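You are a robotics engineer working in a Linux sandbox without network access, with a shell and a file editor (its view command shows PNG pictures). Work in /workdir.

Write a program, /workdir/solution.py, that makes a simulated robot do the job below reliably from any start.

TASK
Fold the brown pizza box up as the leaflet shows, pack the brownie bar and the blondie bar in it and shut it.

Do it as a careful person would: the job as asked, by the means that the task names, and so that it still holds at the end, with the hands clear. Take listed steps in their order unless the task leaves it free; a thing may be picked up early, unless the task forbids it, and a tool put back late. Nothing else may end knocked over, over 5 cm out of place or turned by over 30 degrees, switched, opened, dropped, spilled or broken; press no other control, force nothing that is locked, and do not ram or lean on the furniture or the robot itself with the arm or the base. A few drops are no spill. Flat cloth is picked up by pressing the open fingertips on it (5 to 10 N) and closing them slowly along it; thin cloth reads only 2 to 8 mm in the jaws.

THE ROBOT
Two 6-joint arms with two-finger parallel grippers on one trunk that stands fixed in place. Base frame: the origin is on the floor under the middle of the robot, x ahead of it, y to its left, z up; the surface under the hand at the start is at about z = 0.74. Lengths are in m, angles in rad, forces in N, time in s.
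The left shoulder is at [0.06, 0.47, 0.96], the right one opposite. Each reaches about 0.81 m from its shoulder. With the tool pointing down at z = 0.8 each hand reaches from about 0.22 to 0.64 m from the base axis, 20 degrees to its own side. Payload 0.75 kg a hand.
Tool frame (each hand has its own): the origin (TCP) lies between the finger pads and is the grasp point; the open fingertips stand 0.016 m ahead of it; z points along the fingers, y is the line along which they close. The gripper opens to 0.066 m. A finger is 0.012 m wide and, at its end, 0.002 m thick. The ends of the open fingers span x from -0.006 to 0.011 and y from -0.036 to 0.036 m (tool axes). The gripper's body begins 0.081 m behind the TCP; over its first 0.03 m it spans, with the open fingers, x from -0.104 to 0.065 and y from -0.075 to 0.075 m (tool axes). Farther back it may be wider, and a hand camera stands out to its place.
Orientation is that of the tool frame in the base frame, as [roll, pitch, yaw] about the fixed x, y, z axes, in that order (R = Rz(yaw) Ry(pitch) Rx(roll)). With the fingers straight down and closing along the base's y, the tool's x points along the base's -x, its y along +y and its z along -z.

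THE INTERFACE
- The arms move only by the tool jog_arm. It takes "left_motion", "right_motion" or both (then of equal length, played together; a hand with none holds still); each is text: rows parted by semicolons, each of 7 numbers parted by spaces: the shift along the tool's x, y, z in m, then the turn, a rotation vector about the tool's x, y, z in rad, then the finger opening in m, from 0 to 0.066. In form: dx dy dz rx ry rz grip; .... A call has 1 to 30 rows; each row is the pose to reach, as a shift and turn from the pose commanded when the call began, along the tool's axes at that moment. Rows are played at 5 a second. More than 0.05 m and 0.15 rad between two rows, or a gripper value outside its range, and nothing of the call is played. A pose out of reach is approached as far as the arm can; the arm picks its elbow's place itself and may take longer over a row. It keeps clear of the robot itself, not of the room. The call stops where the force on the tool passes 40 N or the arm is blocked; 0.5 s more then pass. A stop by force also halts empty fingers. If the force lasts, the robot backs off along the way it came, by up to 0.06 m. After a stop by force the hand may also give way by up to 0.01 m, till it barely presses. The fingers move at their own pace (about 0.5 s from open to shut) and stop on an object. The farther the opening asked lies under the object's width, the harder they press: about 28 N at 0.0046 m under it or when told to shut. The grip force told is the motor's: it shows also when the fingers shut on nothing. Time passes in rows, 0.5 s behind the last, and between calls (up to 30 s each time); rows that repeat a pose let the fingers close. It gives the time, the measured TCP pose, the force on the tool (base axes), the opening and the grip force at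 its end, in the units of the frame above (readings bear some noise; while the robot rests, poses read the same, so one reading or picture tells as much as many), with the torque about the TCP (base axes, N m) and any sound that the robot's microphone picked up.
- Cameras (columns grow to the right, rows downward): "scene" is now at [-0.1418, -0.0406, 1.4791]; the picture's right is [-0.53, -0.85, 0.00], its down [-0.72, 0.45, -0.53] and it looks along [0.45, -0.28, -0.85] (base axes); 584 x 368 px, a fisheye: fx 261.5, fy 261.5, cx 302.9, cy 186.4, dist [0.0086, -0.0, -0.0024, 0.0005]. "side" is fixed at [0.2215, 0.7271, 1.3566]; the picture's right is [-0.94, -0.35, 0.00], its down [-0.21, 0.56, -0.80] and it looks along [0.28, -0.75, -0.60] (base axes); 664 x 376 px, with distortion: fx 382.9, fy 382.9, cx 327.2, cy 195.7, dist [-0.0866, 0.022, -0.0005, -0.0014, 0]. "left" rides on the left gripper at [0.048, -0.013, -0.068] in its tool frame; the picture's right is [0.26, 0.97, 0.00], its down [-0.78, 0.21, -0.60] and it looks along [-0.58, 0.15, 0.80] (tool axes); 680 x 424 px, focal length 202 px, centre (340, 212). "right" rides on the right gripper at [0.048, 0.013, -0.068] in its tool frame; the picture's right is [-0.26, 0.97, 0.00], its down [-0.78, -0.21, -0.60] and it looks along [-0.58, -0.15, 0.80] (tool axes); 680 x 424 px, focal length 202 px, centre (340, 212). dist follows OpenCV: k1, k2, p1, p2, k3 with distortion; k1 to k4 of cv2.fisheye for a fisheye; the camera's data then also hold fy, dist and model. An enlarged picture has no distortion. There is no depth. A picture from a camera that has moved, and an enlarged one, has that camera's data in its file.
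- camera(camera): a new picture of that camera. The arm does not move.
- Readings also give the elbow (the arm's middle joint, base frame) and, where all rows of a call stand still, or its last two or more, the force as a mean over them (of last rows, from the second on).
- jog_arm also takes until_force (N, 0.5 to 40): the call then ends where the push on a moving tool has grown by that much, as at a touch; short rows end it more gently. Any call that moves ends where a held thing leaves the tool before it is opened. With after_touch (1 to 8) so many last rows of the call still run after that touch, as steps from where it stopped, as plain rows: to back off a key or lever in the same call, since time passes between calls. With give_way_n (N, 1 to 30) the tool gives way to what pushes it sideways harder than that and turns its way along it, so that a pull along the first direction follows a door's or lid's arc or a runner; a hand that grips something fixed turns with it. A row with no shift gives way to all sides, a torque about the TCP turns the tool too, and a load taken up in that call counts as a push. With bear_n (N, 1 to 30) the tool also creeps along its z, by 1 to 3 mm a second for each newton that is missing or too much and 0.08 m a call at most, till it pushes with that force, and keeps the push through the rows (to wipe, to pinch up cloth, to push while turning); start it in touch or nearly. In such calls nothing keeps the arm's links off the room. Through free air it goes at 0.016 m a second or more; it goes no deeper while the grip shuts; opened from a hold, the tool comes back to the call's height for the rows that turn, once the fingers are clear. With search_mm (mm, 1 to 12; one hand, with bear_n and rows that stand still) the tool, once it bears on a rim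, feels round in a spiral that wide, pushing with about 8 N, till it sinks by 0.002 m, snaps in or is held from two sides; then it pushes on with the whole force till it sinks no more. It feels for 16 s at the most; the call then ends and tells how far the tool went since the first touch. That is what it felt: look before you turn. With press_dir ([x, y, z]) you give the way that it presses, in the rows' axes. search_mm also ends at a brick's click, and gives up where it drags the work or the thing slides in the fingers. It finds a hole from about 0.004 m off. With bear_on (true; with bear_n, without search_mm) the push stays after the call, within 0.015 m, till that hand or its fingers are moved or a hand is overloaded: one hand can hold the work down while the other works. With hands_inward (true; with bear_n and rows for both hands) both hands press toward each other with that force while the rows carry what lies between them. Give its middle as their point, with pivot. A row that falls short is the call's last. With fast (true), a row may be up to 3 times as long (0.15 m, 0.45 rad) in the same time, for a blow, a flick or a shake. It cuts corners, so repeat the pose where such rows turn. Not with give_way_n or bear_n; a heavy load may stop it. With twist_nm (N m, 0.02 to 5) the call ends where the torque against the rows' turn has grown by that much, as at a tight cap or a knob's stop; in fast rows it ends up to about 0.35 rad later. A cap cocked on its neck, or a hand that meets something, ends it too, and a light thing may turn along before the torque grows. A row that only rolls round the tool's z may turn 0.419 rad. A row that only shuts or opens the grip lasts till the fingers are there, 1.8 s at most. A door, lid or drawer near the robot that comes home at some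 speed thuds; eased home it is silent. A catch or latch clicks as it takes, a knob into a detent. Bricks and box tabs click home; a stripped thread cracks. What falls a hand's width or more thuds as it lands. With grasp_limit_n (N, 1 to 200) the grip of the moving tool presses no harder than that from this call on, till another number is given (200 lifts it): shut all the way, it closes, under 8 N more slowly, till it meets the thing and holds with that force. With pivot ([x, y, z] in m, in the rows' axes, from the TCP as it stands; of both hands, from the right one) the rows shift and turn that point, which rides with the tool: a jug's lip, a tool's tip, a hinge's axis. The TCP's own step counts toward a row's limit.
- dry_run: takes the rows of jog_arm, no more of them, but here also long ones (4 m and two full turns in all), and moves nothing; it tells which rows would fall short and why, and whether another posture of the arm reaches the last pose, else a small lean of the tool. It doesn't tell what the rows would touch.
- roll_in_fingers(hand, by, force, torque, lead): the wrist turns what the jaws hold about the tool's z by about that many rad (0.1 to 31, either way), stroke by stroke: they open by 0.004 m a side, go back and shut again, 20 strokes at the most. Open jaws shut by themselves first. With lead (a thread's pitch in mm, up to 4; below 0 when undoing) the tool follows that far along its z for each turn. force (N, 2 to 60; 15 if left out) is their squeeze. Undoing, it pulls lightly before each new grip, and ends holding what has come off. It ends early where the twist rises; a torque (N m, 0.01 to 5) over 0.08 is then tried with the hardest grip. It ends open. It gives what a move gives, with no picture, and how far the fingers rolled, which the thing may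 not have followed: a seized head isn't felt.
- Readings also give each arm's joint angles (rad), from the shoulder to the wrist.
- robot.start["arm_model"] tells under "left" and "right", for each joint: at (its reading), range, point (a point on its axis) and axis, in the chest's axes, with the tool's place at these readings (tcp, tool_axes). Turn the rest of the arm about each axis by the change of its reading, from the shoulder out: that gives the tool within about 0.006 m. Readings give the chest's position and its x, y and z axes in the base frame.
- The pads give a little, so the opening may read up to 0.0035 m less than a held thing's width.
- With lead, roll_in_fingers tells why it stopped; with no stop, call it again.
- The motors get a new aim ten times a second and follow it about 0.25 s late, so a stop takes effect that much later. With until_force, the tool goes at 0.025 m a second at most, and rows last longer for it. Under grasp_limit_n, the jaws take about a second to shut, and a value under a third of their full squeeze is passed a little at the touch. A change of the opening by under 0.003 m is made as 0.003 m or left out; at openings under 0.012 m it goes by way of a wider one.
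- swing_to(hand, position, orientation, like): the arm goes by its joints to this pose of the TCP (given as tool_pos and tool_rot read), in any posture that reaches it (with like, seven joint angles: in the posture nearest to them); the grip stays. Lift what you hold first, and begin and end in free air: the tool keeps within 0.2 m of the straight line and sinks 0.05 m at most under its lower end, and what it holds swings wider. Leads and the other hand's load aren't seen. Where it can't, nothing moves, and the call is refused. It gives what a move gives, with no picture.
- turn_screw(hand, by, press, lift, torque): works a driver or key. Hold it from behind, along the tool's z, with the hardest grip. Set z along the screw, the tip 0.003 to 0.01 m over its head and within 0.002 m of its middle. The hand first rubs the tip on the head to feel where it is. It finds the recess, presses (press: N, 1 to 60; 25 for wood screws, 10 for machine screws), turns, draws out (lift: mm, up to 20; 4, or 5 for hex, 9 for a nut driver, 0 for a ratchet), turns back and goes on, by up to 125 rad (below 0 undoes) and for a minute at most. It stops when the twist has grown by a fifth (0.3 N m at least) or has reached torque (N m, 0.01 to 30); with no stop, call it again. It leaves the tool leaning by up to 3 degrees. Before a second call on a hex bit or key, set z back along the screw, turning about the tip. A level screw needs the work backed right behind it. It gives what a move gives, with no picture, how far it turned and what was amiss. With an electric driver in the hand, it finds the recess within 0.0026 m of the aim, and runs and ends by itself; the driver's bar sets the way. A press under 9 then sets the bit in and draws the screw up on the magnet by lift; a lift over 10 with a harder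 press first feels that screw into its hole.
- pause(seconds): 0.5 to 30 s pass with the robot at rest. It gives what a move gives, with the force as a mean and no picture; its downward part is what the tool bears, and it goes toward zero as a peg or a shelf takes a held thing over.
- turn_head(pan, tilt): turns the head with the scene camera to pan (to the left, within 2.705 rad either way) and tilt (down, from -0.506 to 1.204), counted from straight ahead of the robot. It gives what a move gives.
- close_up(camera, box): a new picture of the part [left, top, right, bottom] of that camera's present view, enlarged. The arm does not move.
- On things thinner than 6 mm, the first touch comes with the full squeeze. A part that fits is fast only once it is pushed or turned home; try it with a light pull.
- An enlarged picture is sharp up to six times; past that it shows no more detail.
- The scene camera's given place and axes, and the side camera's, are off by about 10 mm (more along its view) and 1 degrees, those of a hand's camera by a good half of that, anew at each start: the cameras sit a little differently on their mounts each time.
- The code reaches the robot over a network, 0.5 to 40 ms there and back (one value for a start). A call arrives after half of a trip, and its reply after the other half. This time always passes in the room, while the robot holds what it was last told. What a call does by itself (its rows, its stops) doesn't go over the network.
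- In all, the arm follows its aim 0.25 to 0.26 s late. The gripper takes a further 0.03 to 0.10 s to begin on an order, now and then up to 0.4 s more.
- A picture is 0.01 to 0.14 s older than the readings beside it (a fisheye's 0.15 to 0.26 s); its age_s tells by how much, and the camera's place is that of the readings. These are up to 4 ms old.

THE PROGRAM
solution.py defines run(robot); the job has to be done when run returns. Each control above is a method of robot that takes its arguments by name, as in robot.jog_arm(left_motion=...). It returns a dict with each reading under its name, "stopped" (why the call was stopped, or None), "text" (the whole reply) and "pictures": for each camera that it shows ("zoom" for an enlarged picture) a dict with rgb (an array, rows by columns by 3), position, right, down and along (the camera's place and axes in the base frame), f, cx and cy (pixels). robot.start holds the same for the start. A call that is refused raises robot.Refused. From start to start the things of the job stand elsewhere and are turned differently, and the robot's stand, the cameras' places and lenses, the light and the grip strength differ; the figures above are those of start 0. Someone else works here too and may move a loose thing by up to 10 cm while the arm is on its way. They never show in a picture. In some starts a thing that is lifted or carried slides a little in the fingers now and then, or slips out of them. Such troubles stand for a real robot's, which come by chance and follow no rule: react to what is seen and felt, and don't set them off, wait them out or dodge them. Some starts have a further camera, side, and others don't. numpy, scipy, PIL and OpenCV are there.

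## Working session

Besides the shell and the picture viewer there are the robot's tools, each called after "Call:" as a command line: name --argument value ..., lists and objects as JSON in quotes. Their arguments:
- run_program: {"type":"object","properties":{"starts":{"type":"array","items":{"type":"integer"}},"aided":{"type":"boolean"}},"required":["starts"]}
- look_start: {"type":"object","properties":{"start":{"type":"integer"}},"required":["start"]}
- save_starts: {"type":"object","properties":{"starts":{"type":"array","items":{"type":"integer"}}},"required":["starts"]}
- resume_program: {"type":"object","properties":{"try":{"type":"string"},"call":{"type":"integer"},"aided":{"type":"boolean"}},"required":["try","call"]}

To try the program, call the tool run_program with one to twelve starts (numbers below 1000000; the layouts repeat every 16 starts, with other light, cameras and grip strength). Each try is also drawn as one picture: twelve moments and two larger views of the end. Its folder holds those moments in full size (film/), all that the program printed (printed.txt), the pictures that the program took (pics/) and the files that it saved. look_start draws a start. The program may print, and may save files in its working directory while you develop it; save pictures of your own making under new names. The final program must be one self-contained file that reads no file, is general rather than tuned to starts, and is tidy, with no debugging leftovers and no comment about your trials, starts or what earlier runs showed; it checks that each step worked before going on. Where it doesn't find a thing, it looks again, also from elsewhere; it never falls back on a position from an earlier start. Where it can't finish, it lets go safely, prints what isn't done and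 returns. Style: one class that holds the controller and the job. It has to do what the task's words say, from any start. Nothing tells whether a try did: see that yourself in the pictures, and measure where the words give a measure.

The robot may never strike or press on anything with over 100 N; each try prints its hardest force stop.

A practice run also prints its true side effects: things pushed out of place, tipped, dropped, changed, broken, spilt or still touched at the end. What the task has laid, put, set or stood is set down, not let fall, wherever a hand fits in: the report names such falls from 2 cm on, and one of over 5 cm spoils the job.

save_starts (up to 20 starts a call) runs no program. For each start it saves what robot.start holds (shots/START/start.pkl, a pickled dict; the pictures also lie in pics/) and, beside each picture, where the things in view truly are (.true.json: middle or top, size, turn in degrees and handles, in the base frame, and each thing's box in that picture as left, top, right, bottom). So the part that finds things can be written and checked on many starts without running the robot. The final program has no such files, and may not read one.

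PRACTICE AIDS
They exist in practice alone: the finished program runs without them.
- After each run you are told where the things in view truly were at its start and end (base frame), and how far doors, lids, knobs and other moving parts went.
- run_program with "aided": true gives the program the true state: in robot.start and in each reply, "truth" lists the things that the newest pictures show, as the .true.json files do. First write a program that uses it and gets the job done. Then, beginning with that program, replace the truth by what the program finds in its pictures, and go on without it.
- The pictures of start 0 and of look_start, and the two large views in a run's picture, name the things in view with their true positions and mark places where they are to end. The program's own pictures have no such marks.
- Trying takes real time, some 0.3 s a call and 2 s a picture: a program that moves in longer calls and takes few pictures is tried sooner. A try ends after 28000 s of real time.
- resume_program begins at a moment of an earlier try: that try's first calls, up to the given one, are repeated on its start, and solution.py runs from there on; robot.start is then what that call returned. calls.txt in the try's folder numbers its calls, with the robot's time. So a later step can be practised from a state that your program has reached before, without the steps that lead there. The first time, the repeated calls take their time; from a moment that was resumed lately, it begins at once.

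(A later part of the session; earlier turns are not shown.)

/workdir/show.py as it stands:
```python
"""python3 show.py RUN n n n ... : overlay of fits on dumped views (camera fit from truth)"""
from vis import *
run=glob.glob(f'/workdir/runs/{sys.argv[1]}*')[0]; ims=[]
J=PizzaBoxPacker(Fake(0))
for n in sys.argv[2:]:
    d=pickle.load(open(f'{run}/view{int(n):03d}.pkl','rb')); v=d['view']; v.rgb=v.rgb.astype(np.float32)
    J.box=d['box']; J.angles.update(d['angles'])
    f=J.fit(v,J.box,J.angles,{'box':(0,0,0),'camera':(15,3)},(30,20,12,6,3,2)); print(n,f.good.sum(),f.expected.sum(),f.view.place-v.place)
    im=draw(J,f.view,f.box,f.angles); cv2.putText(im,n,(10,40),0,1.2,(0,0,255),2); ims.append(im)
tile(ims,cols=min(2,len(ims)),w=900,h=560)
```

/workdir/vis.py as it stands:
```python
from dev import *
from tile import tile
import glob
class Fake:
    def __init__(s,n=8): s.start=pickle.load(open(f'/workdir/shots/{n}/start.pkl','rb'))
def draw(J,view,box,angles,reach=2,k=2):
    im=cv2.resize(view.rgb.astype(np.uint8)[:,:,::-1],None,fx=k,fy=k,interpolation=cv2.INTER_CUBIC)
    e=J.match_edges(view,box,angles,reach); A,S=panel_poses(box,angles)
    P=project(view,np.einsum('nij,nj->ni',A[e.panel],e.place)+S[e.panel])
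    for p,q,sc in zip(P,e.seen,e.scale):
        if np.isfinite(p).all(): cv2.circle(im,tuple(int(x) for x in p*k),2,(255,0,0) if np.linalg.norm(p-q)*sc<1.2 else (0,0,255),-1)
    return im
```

Call:
run_program --starts '[0,6,9,13]' --aided true

```text
start 0: the program ran to its end; ended at 639 s after 291 calls; force stops 1, the hardest at 40 N; side effects: none; picture: runs/048_start0/film.png
truly, at the start (base frame, m): brown pizza box middle [0.379, -0.023, 0.741], turned 23.0 degrees; brownie bar middle [0.297, -0.291, 0.75], turned 17.0 degrees; brown pizza box inside top [0.379, -0.022, 0.742], turned 23.0 degrees; blondie bar middle [0.534, -0.29, 0.75], turned 3.0 degrees; brown pizza box back wall middle [0.331, 0.088, 0.741], turned to -0.0 degrees (shut 90.0, open 0.0); brown pizza box left side middle [0.272, -0.069, 0.741], turned to 0.0 degrees (shut 90.0, open 0.0); brown pizza box left back ear middle [0.225, 0.041, 0.741], turned to 0.0 degrees (shut 90.0, open 0.0); brown pizza box right side middle [0.487, 0.023, 0.741], turned to 0.0 degrees (shut 90.0, open 0.0); brown pizza box right back ear middle [0.439, 0.133, 0.741], turned to 0.0 degrees (shut 90.0, open 0.0); brown pizza box front wall middle [0.427, -0.134, 0.741], turned to -0.0 degrees (shut 90.0, open 0.0); brown pizza box lid middle [0.285, 0.195, 0.741], turned to 0.0 degrees (shut 90.0, open 0.0); brown pizza box wall top middle [0.438, -0.16, 0.741], turned to -0.0 degrees (shut 90.0, open 0.0); brown pizza box left front ear middle [0.32, -0.181, 0.741], turned to -0.0 degrees (shut 90.0, open 0.0); brown pizza box right front ear middle [0.534, -0.088, 0.741], turned to -0.0 degrees (shut 90.0, open 0.0); brown pizza box left lid wing middle [0.184, 0.156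, 0.741], turned to 0.0 degrees (shut 90.0, open 0.0); brown pizza box inner wall middle [0.449, -0.186, 0.741], turned to -0.0 degrees (shut 90.0, open 0.0)
truly, at the end (base frame, m): brown pizza box middle [0.396, 0.004, 0.741], turned 16.0 degrees; brownie bar middle [0.297, -0.291, 0.75], turned 17.0 degrees; brown pizza box inside top [0.395, 0.005, 0.742], turned 16.0 degrees; blondie bar middle [0.534, -0.29, 0.75], turned 3.0 degrees; brown pizza box lid flap middle [0.297, 0.34, 0.742], turned to 1.3 degrees (shut 90.0, open 0.0); brown pizza box lid middle [0.329, 0.232, 0.741], turned to 0.0 degrees (shut 90.0, open 0.0); brown pizza box right lid wing middle [0.432, 0.266, 0.741], turned to 0.5 degrees (shut 90.0, open 0.0); brown pizza box left lid wing middle [0.224, 0.205, 0.741], turned to 0.0 degrees (shut 90.0, open 0.0); brown pizza box inner wall middle [0.435, -0.13, 0.79], turned to 57.6 degrees (shut 90.0, open 0.0); brown pizza box left front ear middle [0.355, -0.109, 0.774], turned to 80.1 degrees (shut 90.0, open 0.0); brown pizza box right back ear middle [0.458, 0.147, 0.765], turned to -2.8 degrees (shut 90.0, open 0.0); brown pizza box wall top middle [0.436, -0.134, 0.763], turned to 22.3 degrees (shut 90.0, open 0.0); brown pizza box back wall middle [0.362, 0.12, 0.741], turned to -0.0 degrees (shut 90.0, open 0.0); brown pizza box left back ear middle [0.268, 0.091, 0.766], turned to -0.4 degrees (shut 90.0, open 0.0); brown pizza box front wall middle [0.429, -0.11, 0.751], turned to 23.2 degrees (shut 90.0, open 0.0); brown pizza box right front ear middle [0.496, -0.077, 0.773], turned to 62.2 degrees (shut 90.0, open 0.0)
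truly, parts that move: brown pizza box back wall turns from 90 (shut) to 0 (open) degrees: -0 at the start, -10.2 to 1.5 on the way, -0 at the end; brown pizza box left side turns from 90 (shut) to 0 (open) degrees: 0 at the start, 0 to 142.1 on the way, 73.9 at the end; brown pizza box left back ear turns from 90 (shut) to 0 (open) degrees: 0 at the start, -5.6 to 0.1 on the way, -0.4 at the end; brown pizza box right side turns from 90 (shut) to 0 (open) degrees: 0 at the start, 0 to 145.3 on the way, 73.3 at the end; brown pizza box right back ear turns from 90 (shut) to 0 (open) degrees: 0 at the start, -15.5 to 0.8 on the way, -2.8 at the end; brown pizza box front wall turns from 90 (shut) to 0 (open) degrees: -0 at the start, -0.1 to 94.2 on the way, 23.2 at the end; brown pizza box lid turns from 90 (shut) to 0 (open) degrees: 0 at the start, -7.7 to 0.1 on the way, 0 at the end; brown pizza box wall top turns from 90 (shut) to 0 (open) degrees: -0 at the start, -0 to 55.6 on the way, 22.3 at the end
] inner=111 FS=84 NFE=91
SETBACK the inner wall did not come down 
box 0.89 [414.    0.    6.9] front=53 top=16 inner=69 FFE=84 NFE=82 BOX [1.7 1.6 1.5]
  fit#243 look 267/313  dbox [-5.9 13.9 -0.9] true-fit [-3.1  0.1  0.4] front:66/53 top:23/16 inner:56/69 FS:86/84 FFE:87/84 NS:86/82 NFE:93/82 NBE:-4/-0
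  fit#246 look 364/388  dbox [ 1.  -0.8 -0.1] true-fit [-4.2  0.9  0.5] front:51/53 top:23/16 inner:62/69 FFE:87/84 NS:84/82 NFE:89/82 NBE:-6/-0
roll 51 err [-1.3  0.8 -0.8]  BOX [-2.  -1.3 -0.1]
roll 51 err [-1.8  1.8  0.4] 
roll 51 err [-2.   0.7 -0.1] 
roll 51 err [-1.6 -1.6 -0.4] front=67 FS=83 FFE=86 NS=80 NFE=85
roll 48 err [-1.3 -3.4 -0.6] front=76 NFE=87
roll 42 err [-1.1 -2.3  0.1] front=81 FFE=88
roll 37 err [-0.5  2.   4.5] front=88 inner=72 NFE=97
roll 31 err [-1.3  0.7  2.8] top=21 inner=96 NS=84 NFE=90
pinch 10.5 [ 56.  -93.9  35.7] front=90 top=43 inner=120 FS=87 FFE=91 NS=87
SETBACK the inner wall did not come down 
box 0.90 [418.    0.    7.9] front=53 top=28 inner=72 FS=84 FFE=84 NS=82 NFE=82 BOX [-3.  -1.3  1. ]
  fit#270 look 289/331  dbox [-7.8 11.3 -1. ] true-fit [-4.2  0.7 -0. ] front:52/53 top:30/28 inner:70/72 FFE:103/84 NS:85/82 NFE:93/82 NBE:-6/-0
  fit#273 look 360/387  dbox [ 0.2 -0.3 -0. ] true-fit [-4.4  0.9  0. ] top:27/28 inner:72/72 FFE:59/84 NFE:-10/82 NBE:-6/-0
  fit#278 hover 55/63  dbox [-0.3 -3.6  0.1] true-fit [-2.1  1.4 -0. ] FFE:59/84 NS:85/82 NFE:-10/82 NBE:-6/-0
peak err [ 0.1 -2.3 -2.5] front=35 FS=80 FFE=78 NS=75 NFE=137 BOX [-2.9  2.1 -1.2]
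  fit#283 pinch_fold 117/153  dbox [-0.5 -4.9 -0.8] true-fit [-2.3  7.  -0.4] front:47/34 top:27/22 inner:72/57 FS:86/80 FFE:59/78 NS:78/74 NFE:99/81 NBE:-6/-0
  fit#285 hover 57/98  dbox [ 0.3 -2.6 -0.2] true-fit [-3.   9.4 -0.2] front:44/34 top:26/22 inner:72/57 FS:84/80 FFE:59/78 FBE:-1/-2 NS:78/74 NFE:99/81 NBE:-6/-0
STOPPED 286 pinch_fold/fold_ear stopped in row 7 (right hand): the force on the tool passed its limit at 40 N (the reading
SETBACK stopped in row 7 (right hand): the force on the tool passed its limit at 40 N (the readings are from after the stop); the commanded pose is now the measured one front=8 top=37 inner=75 FFE=56 NFE=81 BOX [2.  7.6 2.2]
Not done (stopped in row 7 (right hand): the force on the tool passed its limit at 40 N (the readings are from after the stop); the commanded pose is now the measured one): locking the front wall, folding the back ears in, raising the back wall, folding the wings and the flap in, packing the bars, shutting the lid

start 6: the program ran to its end; ended at 263 s after 175 calls; force stops 0; side effects: none; picture: runs/048_start6/film.png
truly, at the start (base frame, m): brown pizza box middle [0.323, 0.017, 0.741], turned -20.0 degrees; brownie bar middle [0.306, -0.319, 0.75], turned 12.0 degrees; brown pizza box inside top [0.324, 0.019, 0.742], turned -20.0 degrees; blondie bar middle [0.463, -0.345, 0.75], turned 21.0 degrees; brown pizza box right side middle [0.433, -0.023, 0.741], turned to 0.0 degrees (shut 90.0, open 0.0); brown pizza box front wall middle [0.281, -0.096, 0.741], turned to -0.0 degrees (shut 90.0, open 0.0); brown pizza box back wall middle [0.365, 0.131, 0.741], turned to -0.0 degrees (shut 90.0, open 0.0); brown pizza box right front ear middle [0.39, -0.137, 0.741], turned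 to -0.0 degrees (shut 90.0, open 0.0); brown pizza box wall top middle [0.271, -0.122, 0.741], turned to -0.0 degrees (shut 90.0, open 0.0); brown pizza box left side middle [0.213, 0.058, 0.741], turned to 0.0 degrees (shut 90.0, open 0.0); brown pizza box right back ear middle [0.474, 0.089, 0.741], turned to 0.0 degrees (shut 90.0, open 0.0); brown pizza box inner wall middle [0.262, -0.149, 0.741], turned to -0.0 degrees (shut 90.0, open 0.0); brown pizza box left front ear middle [0.172, -0.056, 0.741], turned to -0.0 degrees (shut 90.0, open 0.0); brown pizza box left back ear middle [0.255, 0.171, 0.741], turned to 0.0 degrees (shut 90.0, open 0.0); brown pizza box lid middle [0.406, 0.24, 0.741], turned to 0.0 degrees (shut 90.0, open 0.0); brown pizza box right lid wing middle [0.509, 0.206, 0.741], turned to 0.0 degrees (shut 90.0, open 0.0)
truly, at the end (base frame, m): brown pizza box middle [0.323, 0.017, 0.741], turned -20.0 degrees; brownie bar middle [0.306, -0.319, 0.75], turned 12.0 degrees; brown pizza box inside top [0.324, 0.019, 0.742], turned -20.0 degrees; blondie bar middle [0.463, -0.345, 0.75], turned 21.0 degrees; brown pizza box left lid wing middle [0.306, 0.282, 0.741], turned to 0.0 degrees (shut 90.0, open 0.0); brown pizza box lid middle [0.406, 0.24, 0.741], turned to 0.0 degrees (shut 90.0, open 0.0); brown pizza box lid flap middle [0.445, 0.346, 0.741], turned to 0.0 degrees (shut 90.0, open 0.0); brown pizza box left back ear middle [0.255, 0.171, 0.741], turned to 0.0 degrees (shut 90.0, open 0.0); brown pizza box inner wall middle [0.262, -0.149, 0.741], turned to -0.0 degrees (shut 90.0, open 0.0); brown pizza box back wall middle [0.365, 0.131, 0.741], turned to -0.0 degrees (shut 90.0, open 0.0); brown pizza box right front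 ear middle [0.39, -0.137, 0.741], turned to -0.0 degrees (shut 90.0, open 0.0); brown pizza box wall top middle [0.271, -0.122, 0.741], turned to -0.0 degrees (shut 90.0, open 0.0); brown pizza box right lid wing middle [0.509, 0.206, 0.741], turned to 0.0 degrees (shut 90.0, open 0.0); brown pizza box front wall middle [0.281, -0.096, 0.741], turned to -0.0 degrees (shut 90.0, open 0.0); brown pizza box right back ear middle [0.474, 0.089, 0.741], turned to 0.0 degrees (shut 90.0, open 0.0); brown pizza box left side middle [0.213, 0.058, 0.741], turned to 0.0 degrees (shut 90.0, open 0.0)
truly, parts that move: brown pizza box right side turns from 90 (shut) to 0 (open) degrees: 0 at the start, 0 to 0 on the way, 0 at the end; brown pizza box front wall turns from 90 (shut) to 0 (open) degrees: -0 at the start, -0 to -0 on the way, -0 at the end; brown pizza box back wall turns from 90 (shut) to 0 (open) degrees: -0 at the start, -0 to -0 on the way, -0 at the end; brown pizza box right front ear turns from 90 (shut) to 0 (open) degrees: -0 at the start, -0 to -0 on the way, -0 at the end; brown pizza box wall top turns from 90 (shut) to 0 (open) degrees: -0 at the start, -0 to -0 on the way, -0 at the end; brown pizza box left side turns from 90 (shut) to 0 (open) degrees: 0 at the start, 0 to 0 on the way, 0 at the end; brown pizza box right back ear turns from 90 (shut) to 0 (open) degrees: 0 at the start, 0 to 0 on the way, 0 at the end; brown pizza box inner wall turns from 90 (shut) to 0 (open) degrees: -0 at the start, -0 to -0 on the way, -0 at the end
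box 0.67 [298.   4. -22.]  BOX [-79.    9.  -24.4]
313 of 373  BOX [25.  13.   1.6]
246 of 319 
251 of 266 
282 of 309 
203 of 236 
375 of 443 
220 of 458 
88 of 245 
142 of 352 
166 of 419 
96 of 275 
198 of 457 
SETBACK the views of the blank do not agree 
box 0.67 [298.   4. -22.] 
311 of 357 
240 of 314 
254 of 268 
277 of 309 
196 of 237 
386 of 458 
387 of 480 
29 of 283 
147 of 348 
166 of 394 
108 of 301 
195 of 463 
SETBACK the views of the blank do not agree 
box 0.67 [298.   4. -22.] 
313 of 357 
246 of 314 
254 of 268 
279 of 309 
202 of 238 
378 of 453 
385 of 479 
32 of 276 
134 of 351 
245 of 459 
88 of 261 
194 of 451 
SETBACK the views of the blank do not agree 
box 0.67 [298.   4. -22.] 
315 of 356 
238 of 315 
254 of 268 
282 of 309 
202 of 237 
374 of 435 
247 of 469 
100 of 298 
137 of 348 
187 of 451 
79 of 259 
152 of 440 
SETBACK the views of the blank do not agree 
box 0.67 [298.   4. -22.] 
317 of 359 
243 of 313 
253 of 267 
279 of 309 
200 of 236 
370 of 449 
383 of 476 
31 of 257 
145 of 353 
188 of 446 
151 of 354 
196 of 451 
SETBACK the views of the blank do not agree 
Not done (the views of the blank do not agree): finding the box, raising the side walls, folding the front ears in, locking the front wall, folding the back ears in, raising the back wall, folding the wings and the flap in, packing the bars, shutting the lid

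start 9: the program ran to its end; ended at 691 s after 292 calls; force stops 0; side effects: none; picture: runs/048_start9/film.png
truly, at the start (base frame, m): brown pizza box middle [0.344, 0.151, 0.741], turned 25.0 degrees; brownie bar middle [0.497, -0.1, 0.75], turned 44.0 degrees; brown pizza box inside top [0.343, 0.152, 0.742], turned 25.0 degrees; blondie bar middle [0.635, 0.196, 0.75], turned 5.0 degrees; brown pizza box right back ear middle [0.398, 0.309, 0.741], turned to 0.0 degrees (shut 90.0, open 0.0); brown pizza box back wall middle [0.292, 0.26, 0.741], turned to -0.0 degrees (shut 90.0, open 0.0); brown pizza box left front ear middle [0.29, -0.009, 0.741], turned to -0.0 degrees (shut 90.0, open 0.0); brown pizza box inner wall middle [0.419, -0.009, 0.741], turned to -0.0 degrees (shut 90.0, open 0.0); brown pizza box wall top middle [0.407, 0.016, 0.741], turned to -0.0 degrees (shut 90.0, open 0.0); brown pizza box front wall middle [0.395, 0.042, 0.741], turned to -0.0 degrees (shut 90.0, open 0.0); brown pizza box right lid wing middle [0.339, 0.416, 0.741], turned to 0.0 degrees (shut 90.0, open 0.0); brown pizza box right side middle [0.45, 0.201, 0.741], turned to 0.0 degrees (shut 90.0, open 0.0); brown pizza box lid middle [0.243, 0.366, 0.741], turned to 0.0 degrees (shut 90.0, open 0.0); brown pizza box left back ear middle [0.187, 0.21, 0.741], turned to 0.0 degrees (shut 90.0, open 0.0); brown pizza box left side middle [0.238, 0.101, 0.741], turned to 0.0 degrees (shut 90.0, open 0.0); brown pizza box left lid wing middle [0.143, 0.324, 0.741], turned to 0.0 degrees (shut 90.0, open 0.0)
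truly, at the end (base frame, m): brown pizza box middle [0.38, -0.002, 0.741], turned 8.0 degrees; brownie bar middle [0.588, -0.214, 0.75], turned 26.0 degrees; brown pizza box inside top [0.38, -0.001, 0.742], turned 8.0 degrees; blondie bar middle [0.635, 0.196, 0.75], turned 5.0 degrees; brown pizza box lid flap middle [0.333, 0.345, 0.741], turned to 0.0 degrees (shut 90.0, open 0.0); brown pizza box lid middle [0.348, 0.233, 0.741], turned to -0.0 degrees (shut 90.0, open 0.0); brown pizza box left lid wing middle [0.24, 0.222, 0.741], turned to 0.1 degrees (shut 90.0, open 0.0); brown pizza box inner wall middle [0.404, -0.17, 0.759], turned to 39.1 degrees (shut 90.0, open 0.0); brown pizza box right lid wing middle [0.455, 0.252, 0.741], turned to 0.2 degrees (shut 90.0, open 0.0); brown pizza box left front ear middle [0.299, -0.136, 0.766], turned to -1.2 degrees (shut 90.0, open 0.0); leaflet middle [0.412, 0.591, 0.873], turned -46.0 degrees; brown pizza box wall top middle [0.401, -0.15, 0.741], turned to 4.6 degrees (shut 90.0, open 0.0); brown pizza box left back ear middle [0.266, 0.103, 0.766], turned to -0.6 degrees (shut 90.0, open 0.0); brown pizza box right back ear middle [0.462, 0.13, 0.766], turned to 1.0 degrees (shut 90.0, open 0.0); brown pizza box back wall middle [0.364, 0.117, 0.741], turned to 0.0 degrees (shut 90.0, open 0.0); brown pizza box front wall middle [0.397, -0.122, 0.741], turned to -0.0 degrees (shut 90.0, open 0.0)
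truly, parts that move: brown pizza box right back ear turns from 90 (shut) to 0 (open) degrees: 0 at the start, -7.3 to 1 on the way, 1 at the end; brown pizza box back wall turns from 90 (shut) to 0 (open) degrees: -0 at the start, -0 to 0.6 on the way, 0 at the end; brown pizza box left front ear turns from 90 (shut) to 0 (open) degrees: -0 at the start, -4.2 to -0 on the way, -1.2 at the end; brown pizza box inner wall turns from 90 (shut) to 0 (open) degrees: -0 at the start, -0 to 56.7 on the way, 39.1 at the end; brown pizza box wall top turns from 90 (shut) to 0 (open) degrees: -0 at the start, -0 to 14.6 on the way, 4.6 at the end; brown pizza box front wall turns from 90 (shut) to 0 (open) degrees: -0 at the start, -0.1 to 0.6 on the way, -0 at the end; brown pizza box right lid wing turns from 90 (shut) to 0 (open) degrees: 0 at the start, 0 to 0.2 on the way, 0.2 at the end; brown pizza box right side turns from 90 (shut) to 0 (open) degrees: 0 at the start, 0 to 140.9 on the way, 71.9 at the end
1]  BOX [ 0.6  1.5 -0.1]
  fit#227 raise_front 239/301  dbox [ 0.6 -1.4 -0.1] true-fit [-0.1  2.9  0. ] front:-4/0 top:20/4 inner:32/39 FS:74/72 FBE:-1/0 NFE:90/-1
SETBACK the front wall did not come up  BOX [0.2 3.3 0. ]
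box 0.88 [366. -16.   8.]  BOX [-0.8  1.3  0. ]
  fit#238 look 373/408  dbox [19.4 16.9 -0.2] true-fit [4.6 2.1 0.2] front:-0/0 top:34/4 inner:21/39 FS:70/72 FFE:82/77 FBE:1/0 NS:85/80 NFE:98/-1
  fit#241 look 373/442  dbox [ 1.3  2.  -0.3] true-fit [ 3.1 -0.3  0.6] front:1/0 top:29/4 inner:18/39 FFE:79/77 NS:83/80 NFE:96/-1
  fit#246 pry 79/89  dbox [ 2.5 -2.7  0.5] true-fit [0.7 1.2 0.1] front:-5/0 top:33/4 inner:14/39 FS:75/72 FFE:77/77 NS:83/80 NFE:96/-1
front up [ -2.2 -92.6  72.1]  BOX [0.4 1.1 0.1]
  fit#251 raise_front 245/317  dbox [ 0.6  1.6 -0.1] true-fit [-0.2 -0.4  0.2] front:-0/0 top:13/5 inner:31/39 FS:73/72 FFE:75/76 FBE:-0/1 NS:85/80 NFE:93/-1
SETBACK the front wall did not come up  BOX [ 0.2 -0.4  0.2]
box 0.88 [362.  -16.    7.8]  BOX [-1.8 -1.4  0.2]
  fit#262 look 371/388  dbox [21.6 15.4 -0.1] true-fit [4.4 1.6 0.3] front:-2/0 top:36/5 inner:20/39 FS:70/72 FFE:82/76 FBE:1/1 NS:85/80 NFE:38/-1
  fit#265 look 368/428  dbox [ 1.3  2.1 -0.4] true-fit [ 2.9 -0.9  0.7] front:1/0 top:27/5 inner:20/39 FFE:79/76 NS:83/80 NFE:38/-1
  fit#270 hover 113/141  dbox [-1.3 -4.4 -0.4] true-fit [5.3 2.4 0.5] top:27/5 inner:20/39 FS:69/72 FFE:77/76 NS:87/80 NFE:36/-1
peak err [-1.9  1.8 -1.5] NS=73 BOX [5.5 3.2 0.5]
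  fit#274 pinch_fold 201/239  dbox [3.4 1.1 0.8] true-fit [ 2.2  2.  -0.2] top:25/5 inner:19/39 FS:70/72 FFE:79/76 NS:87/73 NFE:36/-1
  fit#276 hover 97/147  dbox [-0.  -1.1 -0. ] true-fit [ 1.7  3.  -0.2] front:1/0 top:25/5 inner:19/39 FS:69/72 FFE:77/76 NS:87/73 NFE:36/-1
peak err [-5.2  2.4 -0.9]  BOX [ 1.9  3.3 -0.2]
  fit#280 pinch_fold 208/249  dbox [-0.   1.7  0.2] true-fit [ 2.   1.6 -0.4] front:-0/0 top:24/5 inner:18/39 FS:71/72 FFE:79/76 NS:87/73 NFE:92/-1
  fit#282 pry 68/77  dbox [ 0.6 -0.7  0.1] true-fit [ 1.3  2.3 -0.5] front:-3/0 top:10/5 inner:38/39 FS:74/72 FFE:77/76 NS:87/73 NFE:92/-1
front up [ -4.5 -90.6  73.3] FBE=1 BOX [ 1.2  2.3 -0.5]
  fit#287 raise_front 252/332  dbox [ 0.5 -0.3 -0.1] true-fit [ 0.6  2.6 -0.4] front:-4/0 top:9/5 inner:43/40 FS:75/72 FBE:-0/1 NS:86/73 NFE:93/-1
SETBACK the front wall did not come up 
Not done (the front wall did not come up): locking the front wall, folding the back ears in, raising the back wall, folding the wings and the flap in, packing the bars, shutting the lid

start 13: the program ran to its end; ended at 608 s after 271 calls; force stops 1, the hardest at 40 N; side effects: none; picture: runs/048_start13/film.png
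truly, at the start (base frame, m): brown pizza box middle [0.4, 0.031, 0.741], turned -12.0 degrees; brownie bar middle [0.351, -0.344, 0.75], turned -17.0 degrees; brown pizza box inside top [0.401, 0.032, 0.742], turned -12.0 degrees; blondie bar middle [0.551, -0.327, 0.75], turned -21.0 degrees; brown pizza box left side middle [0.286, 0.056, 0.741], turned to 0.0 degrees (shut 90.0, open 0.0); brown pizza box left front ear middle [0.261, -0.063, 0.741], turned to -0.0 degrees (shut 90.0, open 0.0); brown pizza box front wall middle [0.375, -0.087, 0.741], turned to -0.0 degrees (shut 90.0, open 0.0); brown pizza box wall top middle [0.369, -0.115, 0.741], turned to -0.0 degrees (shut 90.0, open 0.0); brown pizza box inner wall middle [0.363, -0.142, 0.741], turned to -0.0 degrees (shut 90.0, open 0.0); brown pizza box left back ear middle [0.312, 0.173, 0.741], turned to 0.0 degrees (shut 90.0, open 0.0); brown pizza box back wall middle [0.426, 0.149, 0.741], turned to -0.0 degrees (shut 90.0, open 0.0); brown pizza box right side middle [0.515, 0.006, 0.741], turned to 0.0 degrees (shut 90.0, open 0.0); brown pizza box right front ear middle [0.489, -0.112, 0.741], turned to -0.0 degrees (shut 90.0, open 0.0); brown pizza box right back ear middle [0.54, 0.123, 0.741], turned to 0.0 degrees (shut 90.0, open 0.0); brown pizza box left lid wing middle [0.346, 0.29, 0.741], turned to 0.0 degrees (shut 90.0, open 0.0); brown pizza box lid middle [0.451, 0.263, 0.741], turned to 0.0 degrees (shut 90.0, open 0.0)
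truly, at the end (base frame, m): brown pizza box middle [0.436, 0.015, 0.741], turned 8.0 degrees; brownie bar middle [0.351, -0.344, 0.75], turned -17.0 degrees; brown pizza box inside top [0.436, 0.017, 0.742], turned 8.0 degrees; blondie bar middle [0.551, -0.327, 0.75], turned -21.0 degrees; brown pizza box lid flap middle [0.386, 0.362, 0.741], turned to 0.4 degrees (shut 90.0, open 0.0); brown pizza box left lid wing middle [0.294, 0.239, 0.741], turned to 0.5 degrees (shut 90.0, open 0.0); brown pizza box lid middle [0.402, 0.251, 0.741], turned to 0.0 degrees (shut 90.0, open 0.0); brown pizza box left back ear middle [0.325, 0.12, 0.766], turned to -0.1 degrees (shut 90.0, open 0.0); brown pizza box right lid wing middle [0.508, 0.27, 0.741], turned to 0.3 degrees (shut 90.0, open 0.0); brown pizza box inner wall middle [0.453, -0.104, 0.798], turned to 60.9 degrees (shut 90.0, open 0.0); brown pizza box wall top middle [0.456, -0.119, 0.776], turned to 29.6 degrees (shut 90.0, open 0.0); brown pizza box back wall middle [0.419, 0.135, 0.741], turned to -0.0 degrees (shut 90.0, open 0.0); brown pizza box left front ear middle [0.385, -0.091, 0.77], turned to 78.1 degrees (shut 90.0, open 0.0); brown pizza box right back ear middle [0.512, 0.148, 0.767], turned to -0.7 degrees (shut 90.0, open 0.0); brown pizza box front wall middle [0.453, -0.098, 0.757], turned to 39.1 degrees (shut 90.0, open 0.0); brown pizza box right front ear middle [0.515, -0.072, 0.77], turned to 79.3 degrees (shut 90.0, open 0.0)
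truly, parts that move: brown pizza box left side turns from 90 (shut) to 0 (open) degrees: 0 at the start, 0 to 143.3 on the way, 82.5 at the end; brown pizza box left front ear turns from 90 (shut) to 0 (open) degrees: -0 at the start, -11.3 to 134.4 on the way, 78.1 at the end; brown pizza box front wall turns from 90 (shut) to 0 (open) degrees: -0 at the start, -0.1 to 91 on the way, 39.1 at the end; brown pizza box wall top turns from 90 (shut) to 0 (open) degrees: -0 at the start, -0 to 54.1 on the way, 29.6 at the end; brown pizza box inner wall turns from 90 (shut) to 0 (open) degrees: -0 at the start, -0 to 125.5 on the way, 60.9 at the end; brown pizza box left back ear turns from 90 (shut) to 0 (open) degrees: 0 at the start, -11.3 to 0.1 on the way, -0.1 at the end; brown pizza box back wall turns from 90 (shut) to 0 (open) degrees: -0 at the start, -0 to 1.7 on the way, -0 at the end; brown pizza box right side turns from 90 (shut) to 0 (open) degrees: 0 at the start, 0 to 145.1 on the way, 83.5 at the end
t=82 top=6 inner=79
roll 38 err [-0.8  3.2  4.8] front=87 inner=82 FFE=91 NFE=95
roll 32 err [-0.   5.4 11.2] front=91 top=7 inner=91 FS=83 FFE=95 NS=84 NFE=99
SETBACK the inner wall caught on the ears 
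box 0.93 [406.   40.    4.8] front=51 top=2 inner=60 FFE=83 NFE=82 BOX [ 0.2 29.3  1. ]
  fit#218 look 318/332  dbox [-10.    1.8   1.4] true-fit [ 6.  -0.8 -0.5] front:41/51 top:38/2 inner:32/60 NFE:76/82 NBE:-6/-0
  fit#221 look 365/418  dbox [1.3 0.8 0.1] true-fit [ 4.7 -1.7 -0.5] front:58/51 top:11/2 inner:27/60 NFE:78/82 NBE:-8/-0
lag [ 1.  -2.2 -0. ] front=49 BOX [4. 2. 0.]
lag [ 1.5  1.  -0. ] 
lag [ 0.6 -1.3  0. ] 
lag [1.1 1.8 0. ] 
  fit#233 look 254/289  dbox [-2.1  1.1  0.3] true-fit [ 6.1 -1.1 -0.3] front:57/49 top:11/2 inner:28/59 NFE:78/81 NBE:-8/-0
roll 50 err [-1.7  1.9 -0.2]  BOX [ 6.2 -0.3 -0.3]
roll 50 err [-1.1  1.8 -0.5] 
roll 50 err [-1.1  0.3 -0.3] front=57 NS=81
roll 50 err [-1.1  0.1  0. ] front=67 inner=65 FFE=85 NFE=85
roll 47 err [-0.4 -1.4  0.4] front=74 inner=70 NFE=86
roll 41 err [-2.1 -0.7  0.4] front=78 top=6 inner=82 FS=81 FFE=87 NS=80
roll 38 err [-1.2  3.   5.3] front=84 inner=84 NFE=94
roll 33 err [-0.4  7.3  9.4] front=91 inner=95 FS=84 FFE=95 NS=85 NFE=100
pinch 14.4 [ 54.8 -87.3  39.2] top=26 inner=121 FS=86 FFE=90 NFE=90
SETBACK the inner wall did not come down 
box 0.95 [414.  -12.    2.3] front=51 inner=73 FFE=83 NS=88 NFE=82 BOX [ 10.2 -21.3  -0.3]
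  fit#257 look 303/322  dbox [-9.8  0.2  1.7] true-fit [ 5.8 -0.2  0. ] front:50/51 top:30/25 inner:68/73 FFE:88/83 NS:86/83 NFE:86/82 NBE:-8/-0
  fit#260 look 368/397  dbox [ 2.3  0.7 -0. ] true-fit [ 3.6 -1.1  0. ] top:27/25 inner:71/73 FFE:88/83 FBE:-1/-1 NFE:-10/82 NBE:-9/-0
  fit#265 hover 59/78  dbox [-2.5 -2.8  0.1] true-fit [ 8.3 -0.3 -0.6] inner:70/73 FFE:88/83 NS:87/83 NFE:-10/82 NBE:-9/-0
STOPPED 266 pinch_fold/fold_ear stopped in row 24 (right hand): the force on the tool passed its limit at 40 N (the readin
SETBACK stopped in row 24 (right hand): the force on the tool passed its limit at 40 N (the readings are from after the stop); the commanded pose is now the measured one front=41 top=32 inner=59 FS=84 FFE=80 NS=83 NFE=80 BOX [29.7 14.2  3.4]
Not done (stopped in row 24 (right hand): the force on the tool passed its limit at 40 N (the readings are from after the stop); the commanded pose is now the measured one): locking the front wall, folding the back ears in, raising the back wall, folding the wings and the flap in, packing the bars, shutting the lid
```

```bash
cd /workdir; for s in 0 13; do echo "== $s"; cut -c1-170 runs/048_start$s/printed.txt | awk '/front up/{f=1} f' | head -42; done; grep -h "lag\|look" runs/048_start0/printed.txt | head -8 | cut -c1-120; echo == 9;  cut -c1-170 runs/048_start9/printed.txt | awk '/CHECKPOINT stage1/{f=1} f' | head -22
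```

```text
== 0
front up [ -1.2 -94.9  72.1] front=79 top=8 inner=30 FS=79 FFE=87 NS=77 NFE=87 BOX [-5.8  3.7  0.1]
  fit#146 raise_front 227/246  dbox [-3.1  1.5  0.2] true-fit [-2.7  2.2 -0.1] front:43/42 top:-8/3 inner:32/22 FS:79/79 FFE:77/78 NS:82/77 NFE:80/78
roll 52 err [-0.7  1.6 -1.7] front=46 top=3 inner=22 FFE=78 NFE=78 BOX [-2.6  2.3 -0.1]
roll 52 err [ 0.4  1.4 -0.4] front=60 FFE=81 NFE=80 TILT 1
roll 52 err [ 0.2  1.5 -1.3] front=74 inner=25 FFE=85 NFE=85 TILT 1
roll 52 err [ 0.1  1.2 -0.4] front=85 top=6 inner=28 FFE=88 NFE=88
roll 47 err [-0.2  0.9 -1. ] front=90 top=10 inner=38 FFE=93 NFE=94
roll 41 err [0.6 2.3 3.8] front=94 top=14 inner=44 FFE=109 NFE=107
roll 38 err [1.4 3.3 8.6] top=17 inner=52
roll 33 err [ 1.8  4.6 20.4] top=19 inner=56 NS=78
SETBACK the inner wall caught on the ears 
box 0.74 [386.   48.   12.7] front=52 top=8 inner=33 FFE=81 NS=80 NFE=80 BOX [-15.6  59.3   2.8]
  fit#166 look 293/337  dbox [-4.8 13.3 -1.6] true-fit [-4.2 -1.3  0.4] front:46/52 top:18/8 FS:81/80 FFE:80/81 NS:83/80 NFE:95/80
  fit#169 look 385/423  dbox [ 1. -2.  0.] true-fit [-5.1  0.8  0.4] front:51/52 top:12/8 inner:33/33 FFE:82/81 NS:82/80 NFE:81/80
lag [-1.7 -1.4 -0. ] front=50 BOX [2.  5.  1.8]
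lag [-4.5  6.1  0. ] 
lag [-1.7 -1.4 -0. ] 
lag [-4.6  6.1  0. ] 
  fit#181 look 308/350  dbox [3.6 4.6 1.5] true-fit [-1.6  0.4  0.2] front:49/50 top:11/8 FS:80/80 FFE:80/80 NS:84/80
roll 50 err [-0.2  1.7 -0.6]  BOX [-1.  -0.8  0.2]
roll 50 err [-0.3  1.4 -0.2] front=56
roll 50 err [-1.1 -0.1 -1.5] front=70 FFE=85 NS=78 NFE=84
roll 50 err [-0.1 -1.2 -0.9] front=81 inner=36 FFE=88 NFE=87
roll 46 err [-2.  -1.  -1.2] front=88 top=13 inner=44 FFE=91 NFE=91
roll 42 err [-0.4  0.5  3.4] front=92 top=15 inner=50 FFE=97 NFE=97
roll 36 err [-0.3  2.   6.9] top=16 inner=62 NS=81
roll 33 err [ 0.3  2.6 16.2] top=14 inner=73 FS=82
SETBACK the inner wall caught on the ears 
box 0.82 [406.   44.    7.5] front=53 top=8 inner=46 FS=84 FFE=83 NS=82 NFE=82 BOX [-9.  43.2  2.5]
  fit#204 look 315/348  dbox [-4.5 10.9  0.2] true-fit [-4.5  1.1  0.3] front:45/53 top:29/8 inner:34/46 FS:84/84 FFE:82/83 NFE:81/82
  fit#207 look 363/424  dbox [ 0.1 -0.8 -0.1] true-fit [-4.5  1.5  0.4] front:50/53 top:32/8 inner:31/46 FFE:84/83 NFE:83/82 NBE:-4/-0
lag [ 0.3 -4.4 -0. ] front=50 BOX [-1.   6.   1.1]
lag [2.  4.6 0. ] 
lag [ 0.3 -3.3  0. ]  BOX [-1.   4.   1.1]
lag [-0.   4.1 -0. ] 
  fit#219 look 300/344  dbox [0.8 4.2 0.9] true-fit [-1.8 -0.2  0.3] front:48/50 top:30/8 inner:29/46 NS:86/82 NBE:-4/-0
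roll 50 err [-1.   2.   0.4]  BOX [-0.3 -0.4  0.3]
roll 50 err [-0.3  1.1  1.3] 
roll 50 err [-0.4  0.4  0.1] front=63 NS=80
roll 50 err [-1.8  0.9  0.5] front=74 inner=51 FS=82 FFE=86 NFE=86
roll 47 err [-1.3  0.1  0.9] front=81 top=10 inner=56 NFE=88
roll 41 err [-1.9  1.1  2.6] front=85 top=12 inner=65 FFE=89 NFE=89
== 13
front up [  0.6 -95.   74.1] front=77 top=8 inner=39 FS=79 FFE=86 NS=78 NFE=86 BOX [ 5.2  0.9 -1.3]
  fit#122 raise_front 228/255  dbox [-1.8  0.3 -0.1] true-fit [ 7.   0.6 -1.2] front:39/40 top:15/2 inner:16/26 FS:80/79 FBE:-4/-1 NS:78/78 NFE:79/77 NBE:-3/-0
roll 50 err [-2.8  1.1 -1.4] front=44 top=2 inner=26 FFE=77 NFE=77 BOX [ 7.1  0.5 -1.2]
roll 50 err [-0.8 -0.   1.9] front=57 FFE=80 NFE=80 TILT 1
roll 50 err [-1.9 -1.   1.7] front=69 top=4 inner=31 FFE=84 NFE=84
roll 50 err [-1.5 -0.9  1.7] front=80 inner=34 FFE=87 NFE=87
roll 47 err [-1.3  0.2  1.9] front=84 top=10 inner=46
roll 41 err [-1.2  2.2  7.1] front=87 top=12 inner=53 FFE=91 NFE=92
roll 38 err [-0.6  4.8  9.5] inner=64 FFE=94 NFE=96
roll 31 err [-0.8  8.2 13.3] front=91 inner=84 FS=83 FFE=97 NS=83 NFE=98
SETBACK the inner wall caught on the ears 
box 0.81 [390.   52.    0.3] front=50 top=2 inner=52 FFE=83 NFE=82 BOX [ 0.1 46.5 -0. ]
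  fit#142 look 333/350  dbox [-6.1 -3.7  2.3] true-fit [ 5.1 -1.3 -0.3] front:44/50 top:28/2 inner:32/52 FS:84/84 FFE:82/83 FBE:-3/-1 NS:85/83 NFE:77/82 NBE:-3/-0
  fit#145 look 335/370  dbox [1.7 0.8 0.1] true-fit [ 3.6 -2.1 -0.5] front:50/50 top:18/2 inner:33/52 NFE:81/82 NBE:-6/-0
lag [-0.6 -2.3 -0. ] front=48 BOX [ 5.   2.  -0.6]
lag [-2.9  3.6  0. ] 
lag [-0.7 -1.9 -0. ] 
lag [-3.3  3.9  0. ] 
  fit#157 look 283/303  dbox [-1.2  2.3 -0.1] true-fit [ 6.2 -1.3 -0.5] front:47/48 top:19/2 inner:35/51 FFE:81/82 NFE:82/81 NBE:-6/-0
roll 52 err [-2.1  1.5  1.5]  BOX [ 6.2 -1.6 -0.5]
roll 52 err [-0.9  1.5  2.9] 
roll 52 err [-1.7 -0.5  2.7] front=60 NS=81
roll 52 err [-1.5 -0.5  2.3] front=70 inner=58 FFE=86 NFE=85
roll 47 err [-1.3 -1.6  2.5] front=76 top=4 inner=65
roll 41 err [-2.  -0.2  3.2] front=81 top=6 inner=75 FFE=88 NFE=88
roll 37 err [-1.2  2.6  6.1] front=85 inner=80 NFE=92
roll 33 err [-1.   6.3 11.6] front=90 inner=91 FFE=92 NS=83 NFE=97
SETBACK the inner wall caught on the ears 
box 0.93 [398.   48.    5.9] front=50 top=2 inner=57 FFE=82 NFE=82 BOX [-5.8 38.4  3.5]
  fit#180 look 312/325  dbox [-8.7  1.9  1.7] true-fit [ 5.7 -0.9 -0.1] front:42/50 top:30/2 inner:37/57 NFE:76/82 NBE:-6/-0
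  fit#183 look 352/421  dbox [ 2.5 -0.2  0.2] true-fit [ 3.3 -0.8 -0.3] front:47/50 top:32/2 inner:30/57 FFE:84/82 NFE:78/82 NBE:-6/-0
lag [ 0.9 -4.3 -0. ] front=48 BOX [5.  4.  0.6]
lag [-1.1  2.6  0. ] 
lag [ 0.1 -2.6  0. ] 
lag [-1.8  3.7  0. ] 
  fit#195 look 271/288  dbox [-0.3  3.4  0.8] true-fit [ 6.3 -0.4 -0.2] front:44/48 top:32/2 inner:30/56 FFE:82/82 NFE:77/81 NBE:-6/-0
roll 52 err [-1.7  0.5 -1.3]  BOX [ 6.2 -2.7 -0.2]
roll 52 err [0.3 1.9 1.2] 
roll 52 err [-0.8 -0.1 -0.3] front=59 inner=59 NS=81
roll 52 err [ 0.4  0.1 -0.4] front=69 inner=63 FFE=86 NFE=85
roll 47 err [ 0.1 -1.2 -0.7] front=78 inner=69 FS=81 FFE=87 NFE=87
roll 41 err [-1.2 -0.3  0.6] front=82 top=6 inner=79
lag [4.1 2.7 0. ]  BOX [ -2.  -10.    9.9]
lag [ 7.  -4.2 -0. ] 
lag [-3.1 -1.3  0. ]  BOX [ 2.  -7.   8.8]
lag [ 4.3 -6.4 -0. ] 
  fit#49 look 304/321  dbox [ 5.6 -7.6  9. ] true-fit [-3.6  0.6  0.4] 
lag [ 3.8  3.  -0. ]  BOX [ 2.  -2.   6.4]
lag [ 2.1  0.2 -0. ] 
lag [ 1.9  2.  -0. ] 
== 9
CHECKPOINT stage1 call 139 t 270.5
  fit#142 hover 0/45 UNSURE dbox [0. 0. 0.] true-fit [-17.  -46.   -9.8] FBE:-3/-1 NFE:-33/-1
SETBACK the box is not where it was NS=81 NFE=-1 NBE=-1 BOX [-17.  -46.   -9.8]
box 0.86 [366.   -8.    7.3]  BOX [-22.  -49.   -9.3]
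  fit#153 look 357/382  dbox [25.8 18.   0.8] true-fit [ 4.2  1.  -0. ] FS:82/81 FFE:-5/-1 NS:85/81 NFE:34/-1
  fit#156 look 373/434  dbox [ 2.1  2.  -0.2] true-fit [ 1.8 -1.4  0.2] FFE:-2/-1 NS:83/81 NFE:89/-1
  fit#161 hover 168/332  dbox [-0.5 -0.6  0.1] true-fit [ 3.3 -0.8  0. ] FS:83/81 FFE:-4/-1 NFE:88/-1
peak err [-0.4 -3.9 -2.3] FS=89 FFE=135 BOX [ 2.4 -1.7 -0.5]
  fit#166 pinch_fold 114/182  dbox [ 2.2 -2.5 -0.1] true-fit [ 0.2  0.8 -0.5] FFE:79/78 NFE:88/-1
CHECKPOINT stage2 call 166 t 344.1
  fit#168 pry 64/71  dbox [-1.2 -1.7  0.3] true-fit [ 1.5  2.6 -0.7] top:-17/-0 inner:11/0 FFE:77/78 NFE:88/-1
level -0.1 FS=82 FFE=78 BOX [ 1.5  2.6 -0.7]
caught err [-1.5  1.5  0.2] 
lift err [0.8 1.6 2.1] top=14 inner=15
scoop err [ 0.3 -0.  -0. ] inner=57
  fit#174 pry 76/82  dbox [ 0.7 -0.9  0.5] true-fit [ 1.9  3.5 -0.7] front:-3/1 top:-6/3 inner:42/25 FFE:78/77 NFE:88/-1
front up [ -5.4 -90.5  70.9] top=4 inner=38 FS=72
  fit#179 raise_front 248/322  dbox [ 1.8  1.  -0.6] true-fit [-0.   2.6 -0.1] front:-5/0 top:-1/4 inner:53/38 FS:76/72 FBE:-3/-0 NS:81/80 NFE:89/-1
SETBACK the front wall did not come up  BOX [ 0.   2.7 -0.1]
box 0.89 [370.   -8.    8.2]  BOX [-3.   1.7 -0.1]
  fit#190 look 383/413  dbox [19.4 14.9 -0.3] true-fit [4.6 2.1 0.2] front:-1/0 top:33/4 inner:21/38 FS:70/72 FFE:81/77 FBE:0/-0 NS:85/80 NFE:96/-1
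  fit#193 look 384/445  dbox [ 2.8  2.1 -0.1] true-fit [ 1.6 -0.5  0.3] front:1/0 top:11/4 inner:32/38 FFE:79/77 NS:82/80 NFE:98/-1
```

```bash
cd /workdir; grep -n "" runs/048_start9/calls.txt | sed -n 136,146p | cut -c1-150; cut -c1-170 runs/048_start9/printed.txt | grep -B6 "CHECKPOINT stage1"; python3 show.py 048_start6 21 23 25 27
```

```text
136:136 263.6 s jog_arm
137:137 268.1 s pause
138:138 270.5 s jog_arm
139:139 270.5 s camera
140:140 278.5 s jog_arm
141:141 280.4 s jog_arm
142:142 280.5 s camera
143:143 284.6 s jog_arm
144:144 285.4 s jog_arm
145:145 288.5 s jog_arm
146:146 289.3 s jog_arm
peak err [ 2.   3.2 -2.5] FS=141 FFE=-6 FBE=-6
  fit#129 crease_side 173/189  dbox [-1.8 -2.4  0.1] true-fit [ 4.5  0.8 -0.2] FS:81/82 FFE:-2/-1 FBE:-3/-1 NS:32/29
  fit#134 hover 280/349  dbox [-3.  -4.7 -0.4] true-fit [ 3.4 -3.5  0.2] FBE:-3/-1 NS:29/29
125 err [-1.9 -0.3  0.6] FS=81 FFE=-1 FBE=-1 NS=122 BOX [ 4.  -2.9  0.2]
peak err [-0.  -0.3 -0.1] NS=141 NFE=-4 NBE=-4
  fit#139 crease_side 267/341  dbox [ 0.8 -0.5  0.1] true-fit [ 4.2 -2.5  0.2] FBE:-3/-1 NS:83/81 NFE:-33/-1 NBE:-1/-1
CHECKPOINT stage1 call 139 t 270.5
21 67 281 [-3.4 26.   4.2]
23 109 372 [-11.8 -26.5 -26. ]
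25 111 515 [ -0.4 -22.3  13.8]
27 122 371 [ -8.6 -25.3  21.5]
```

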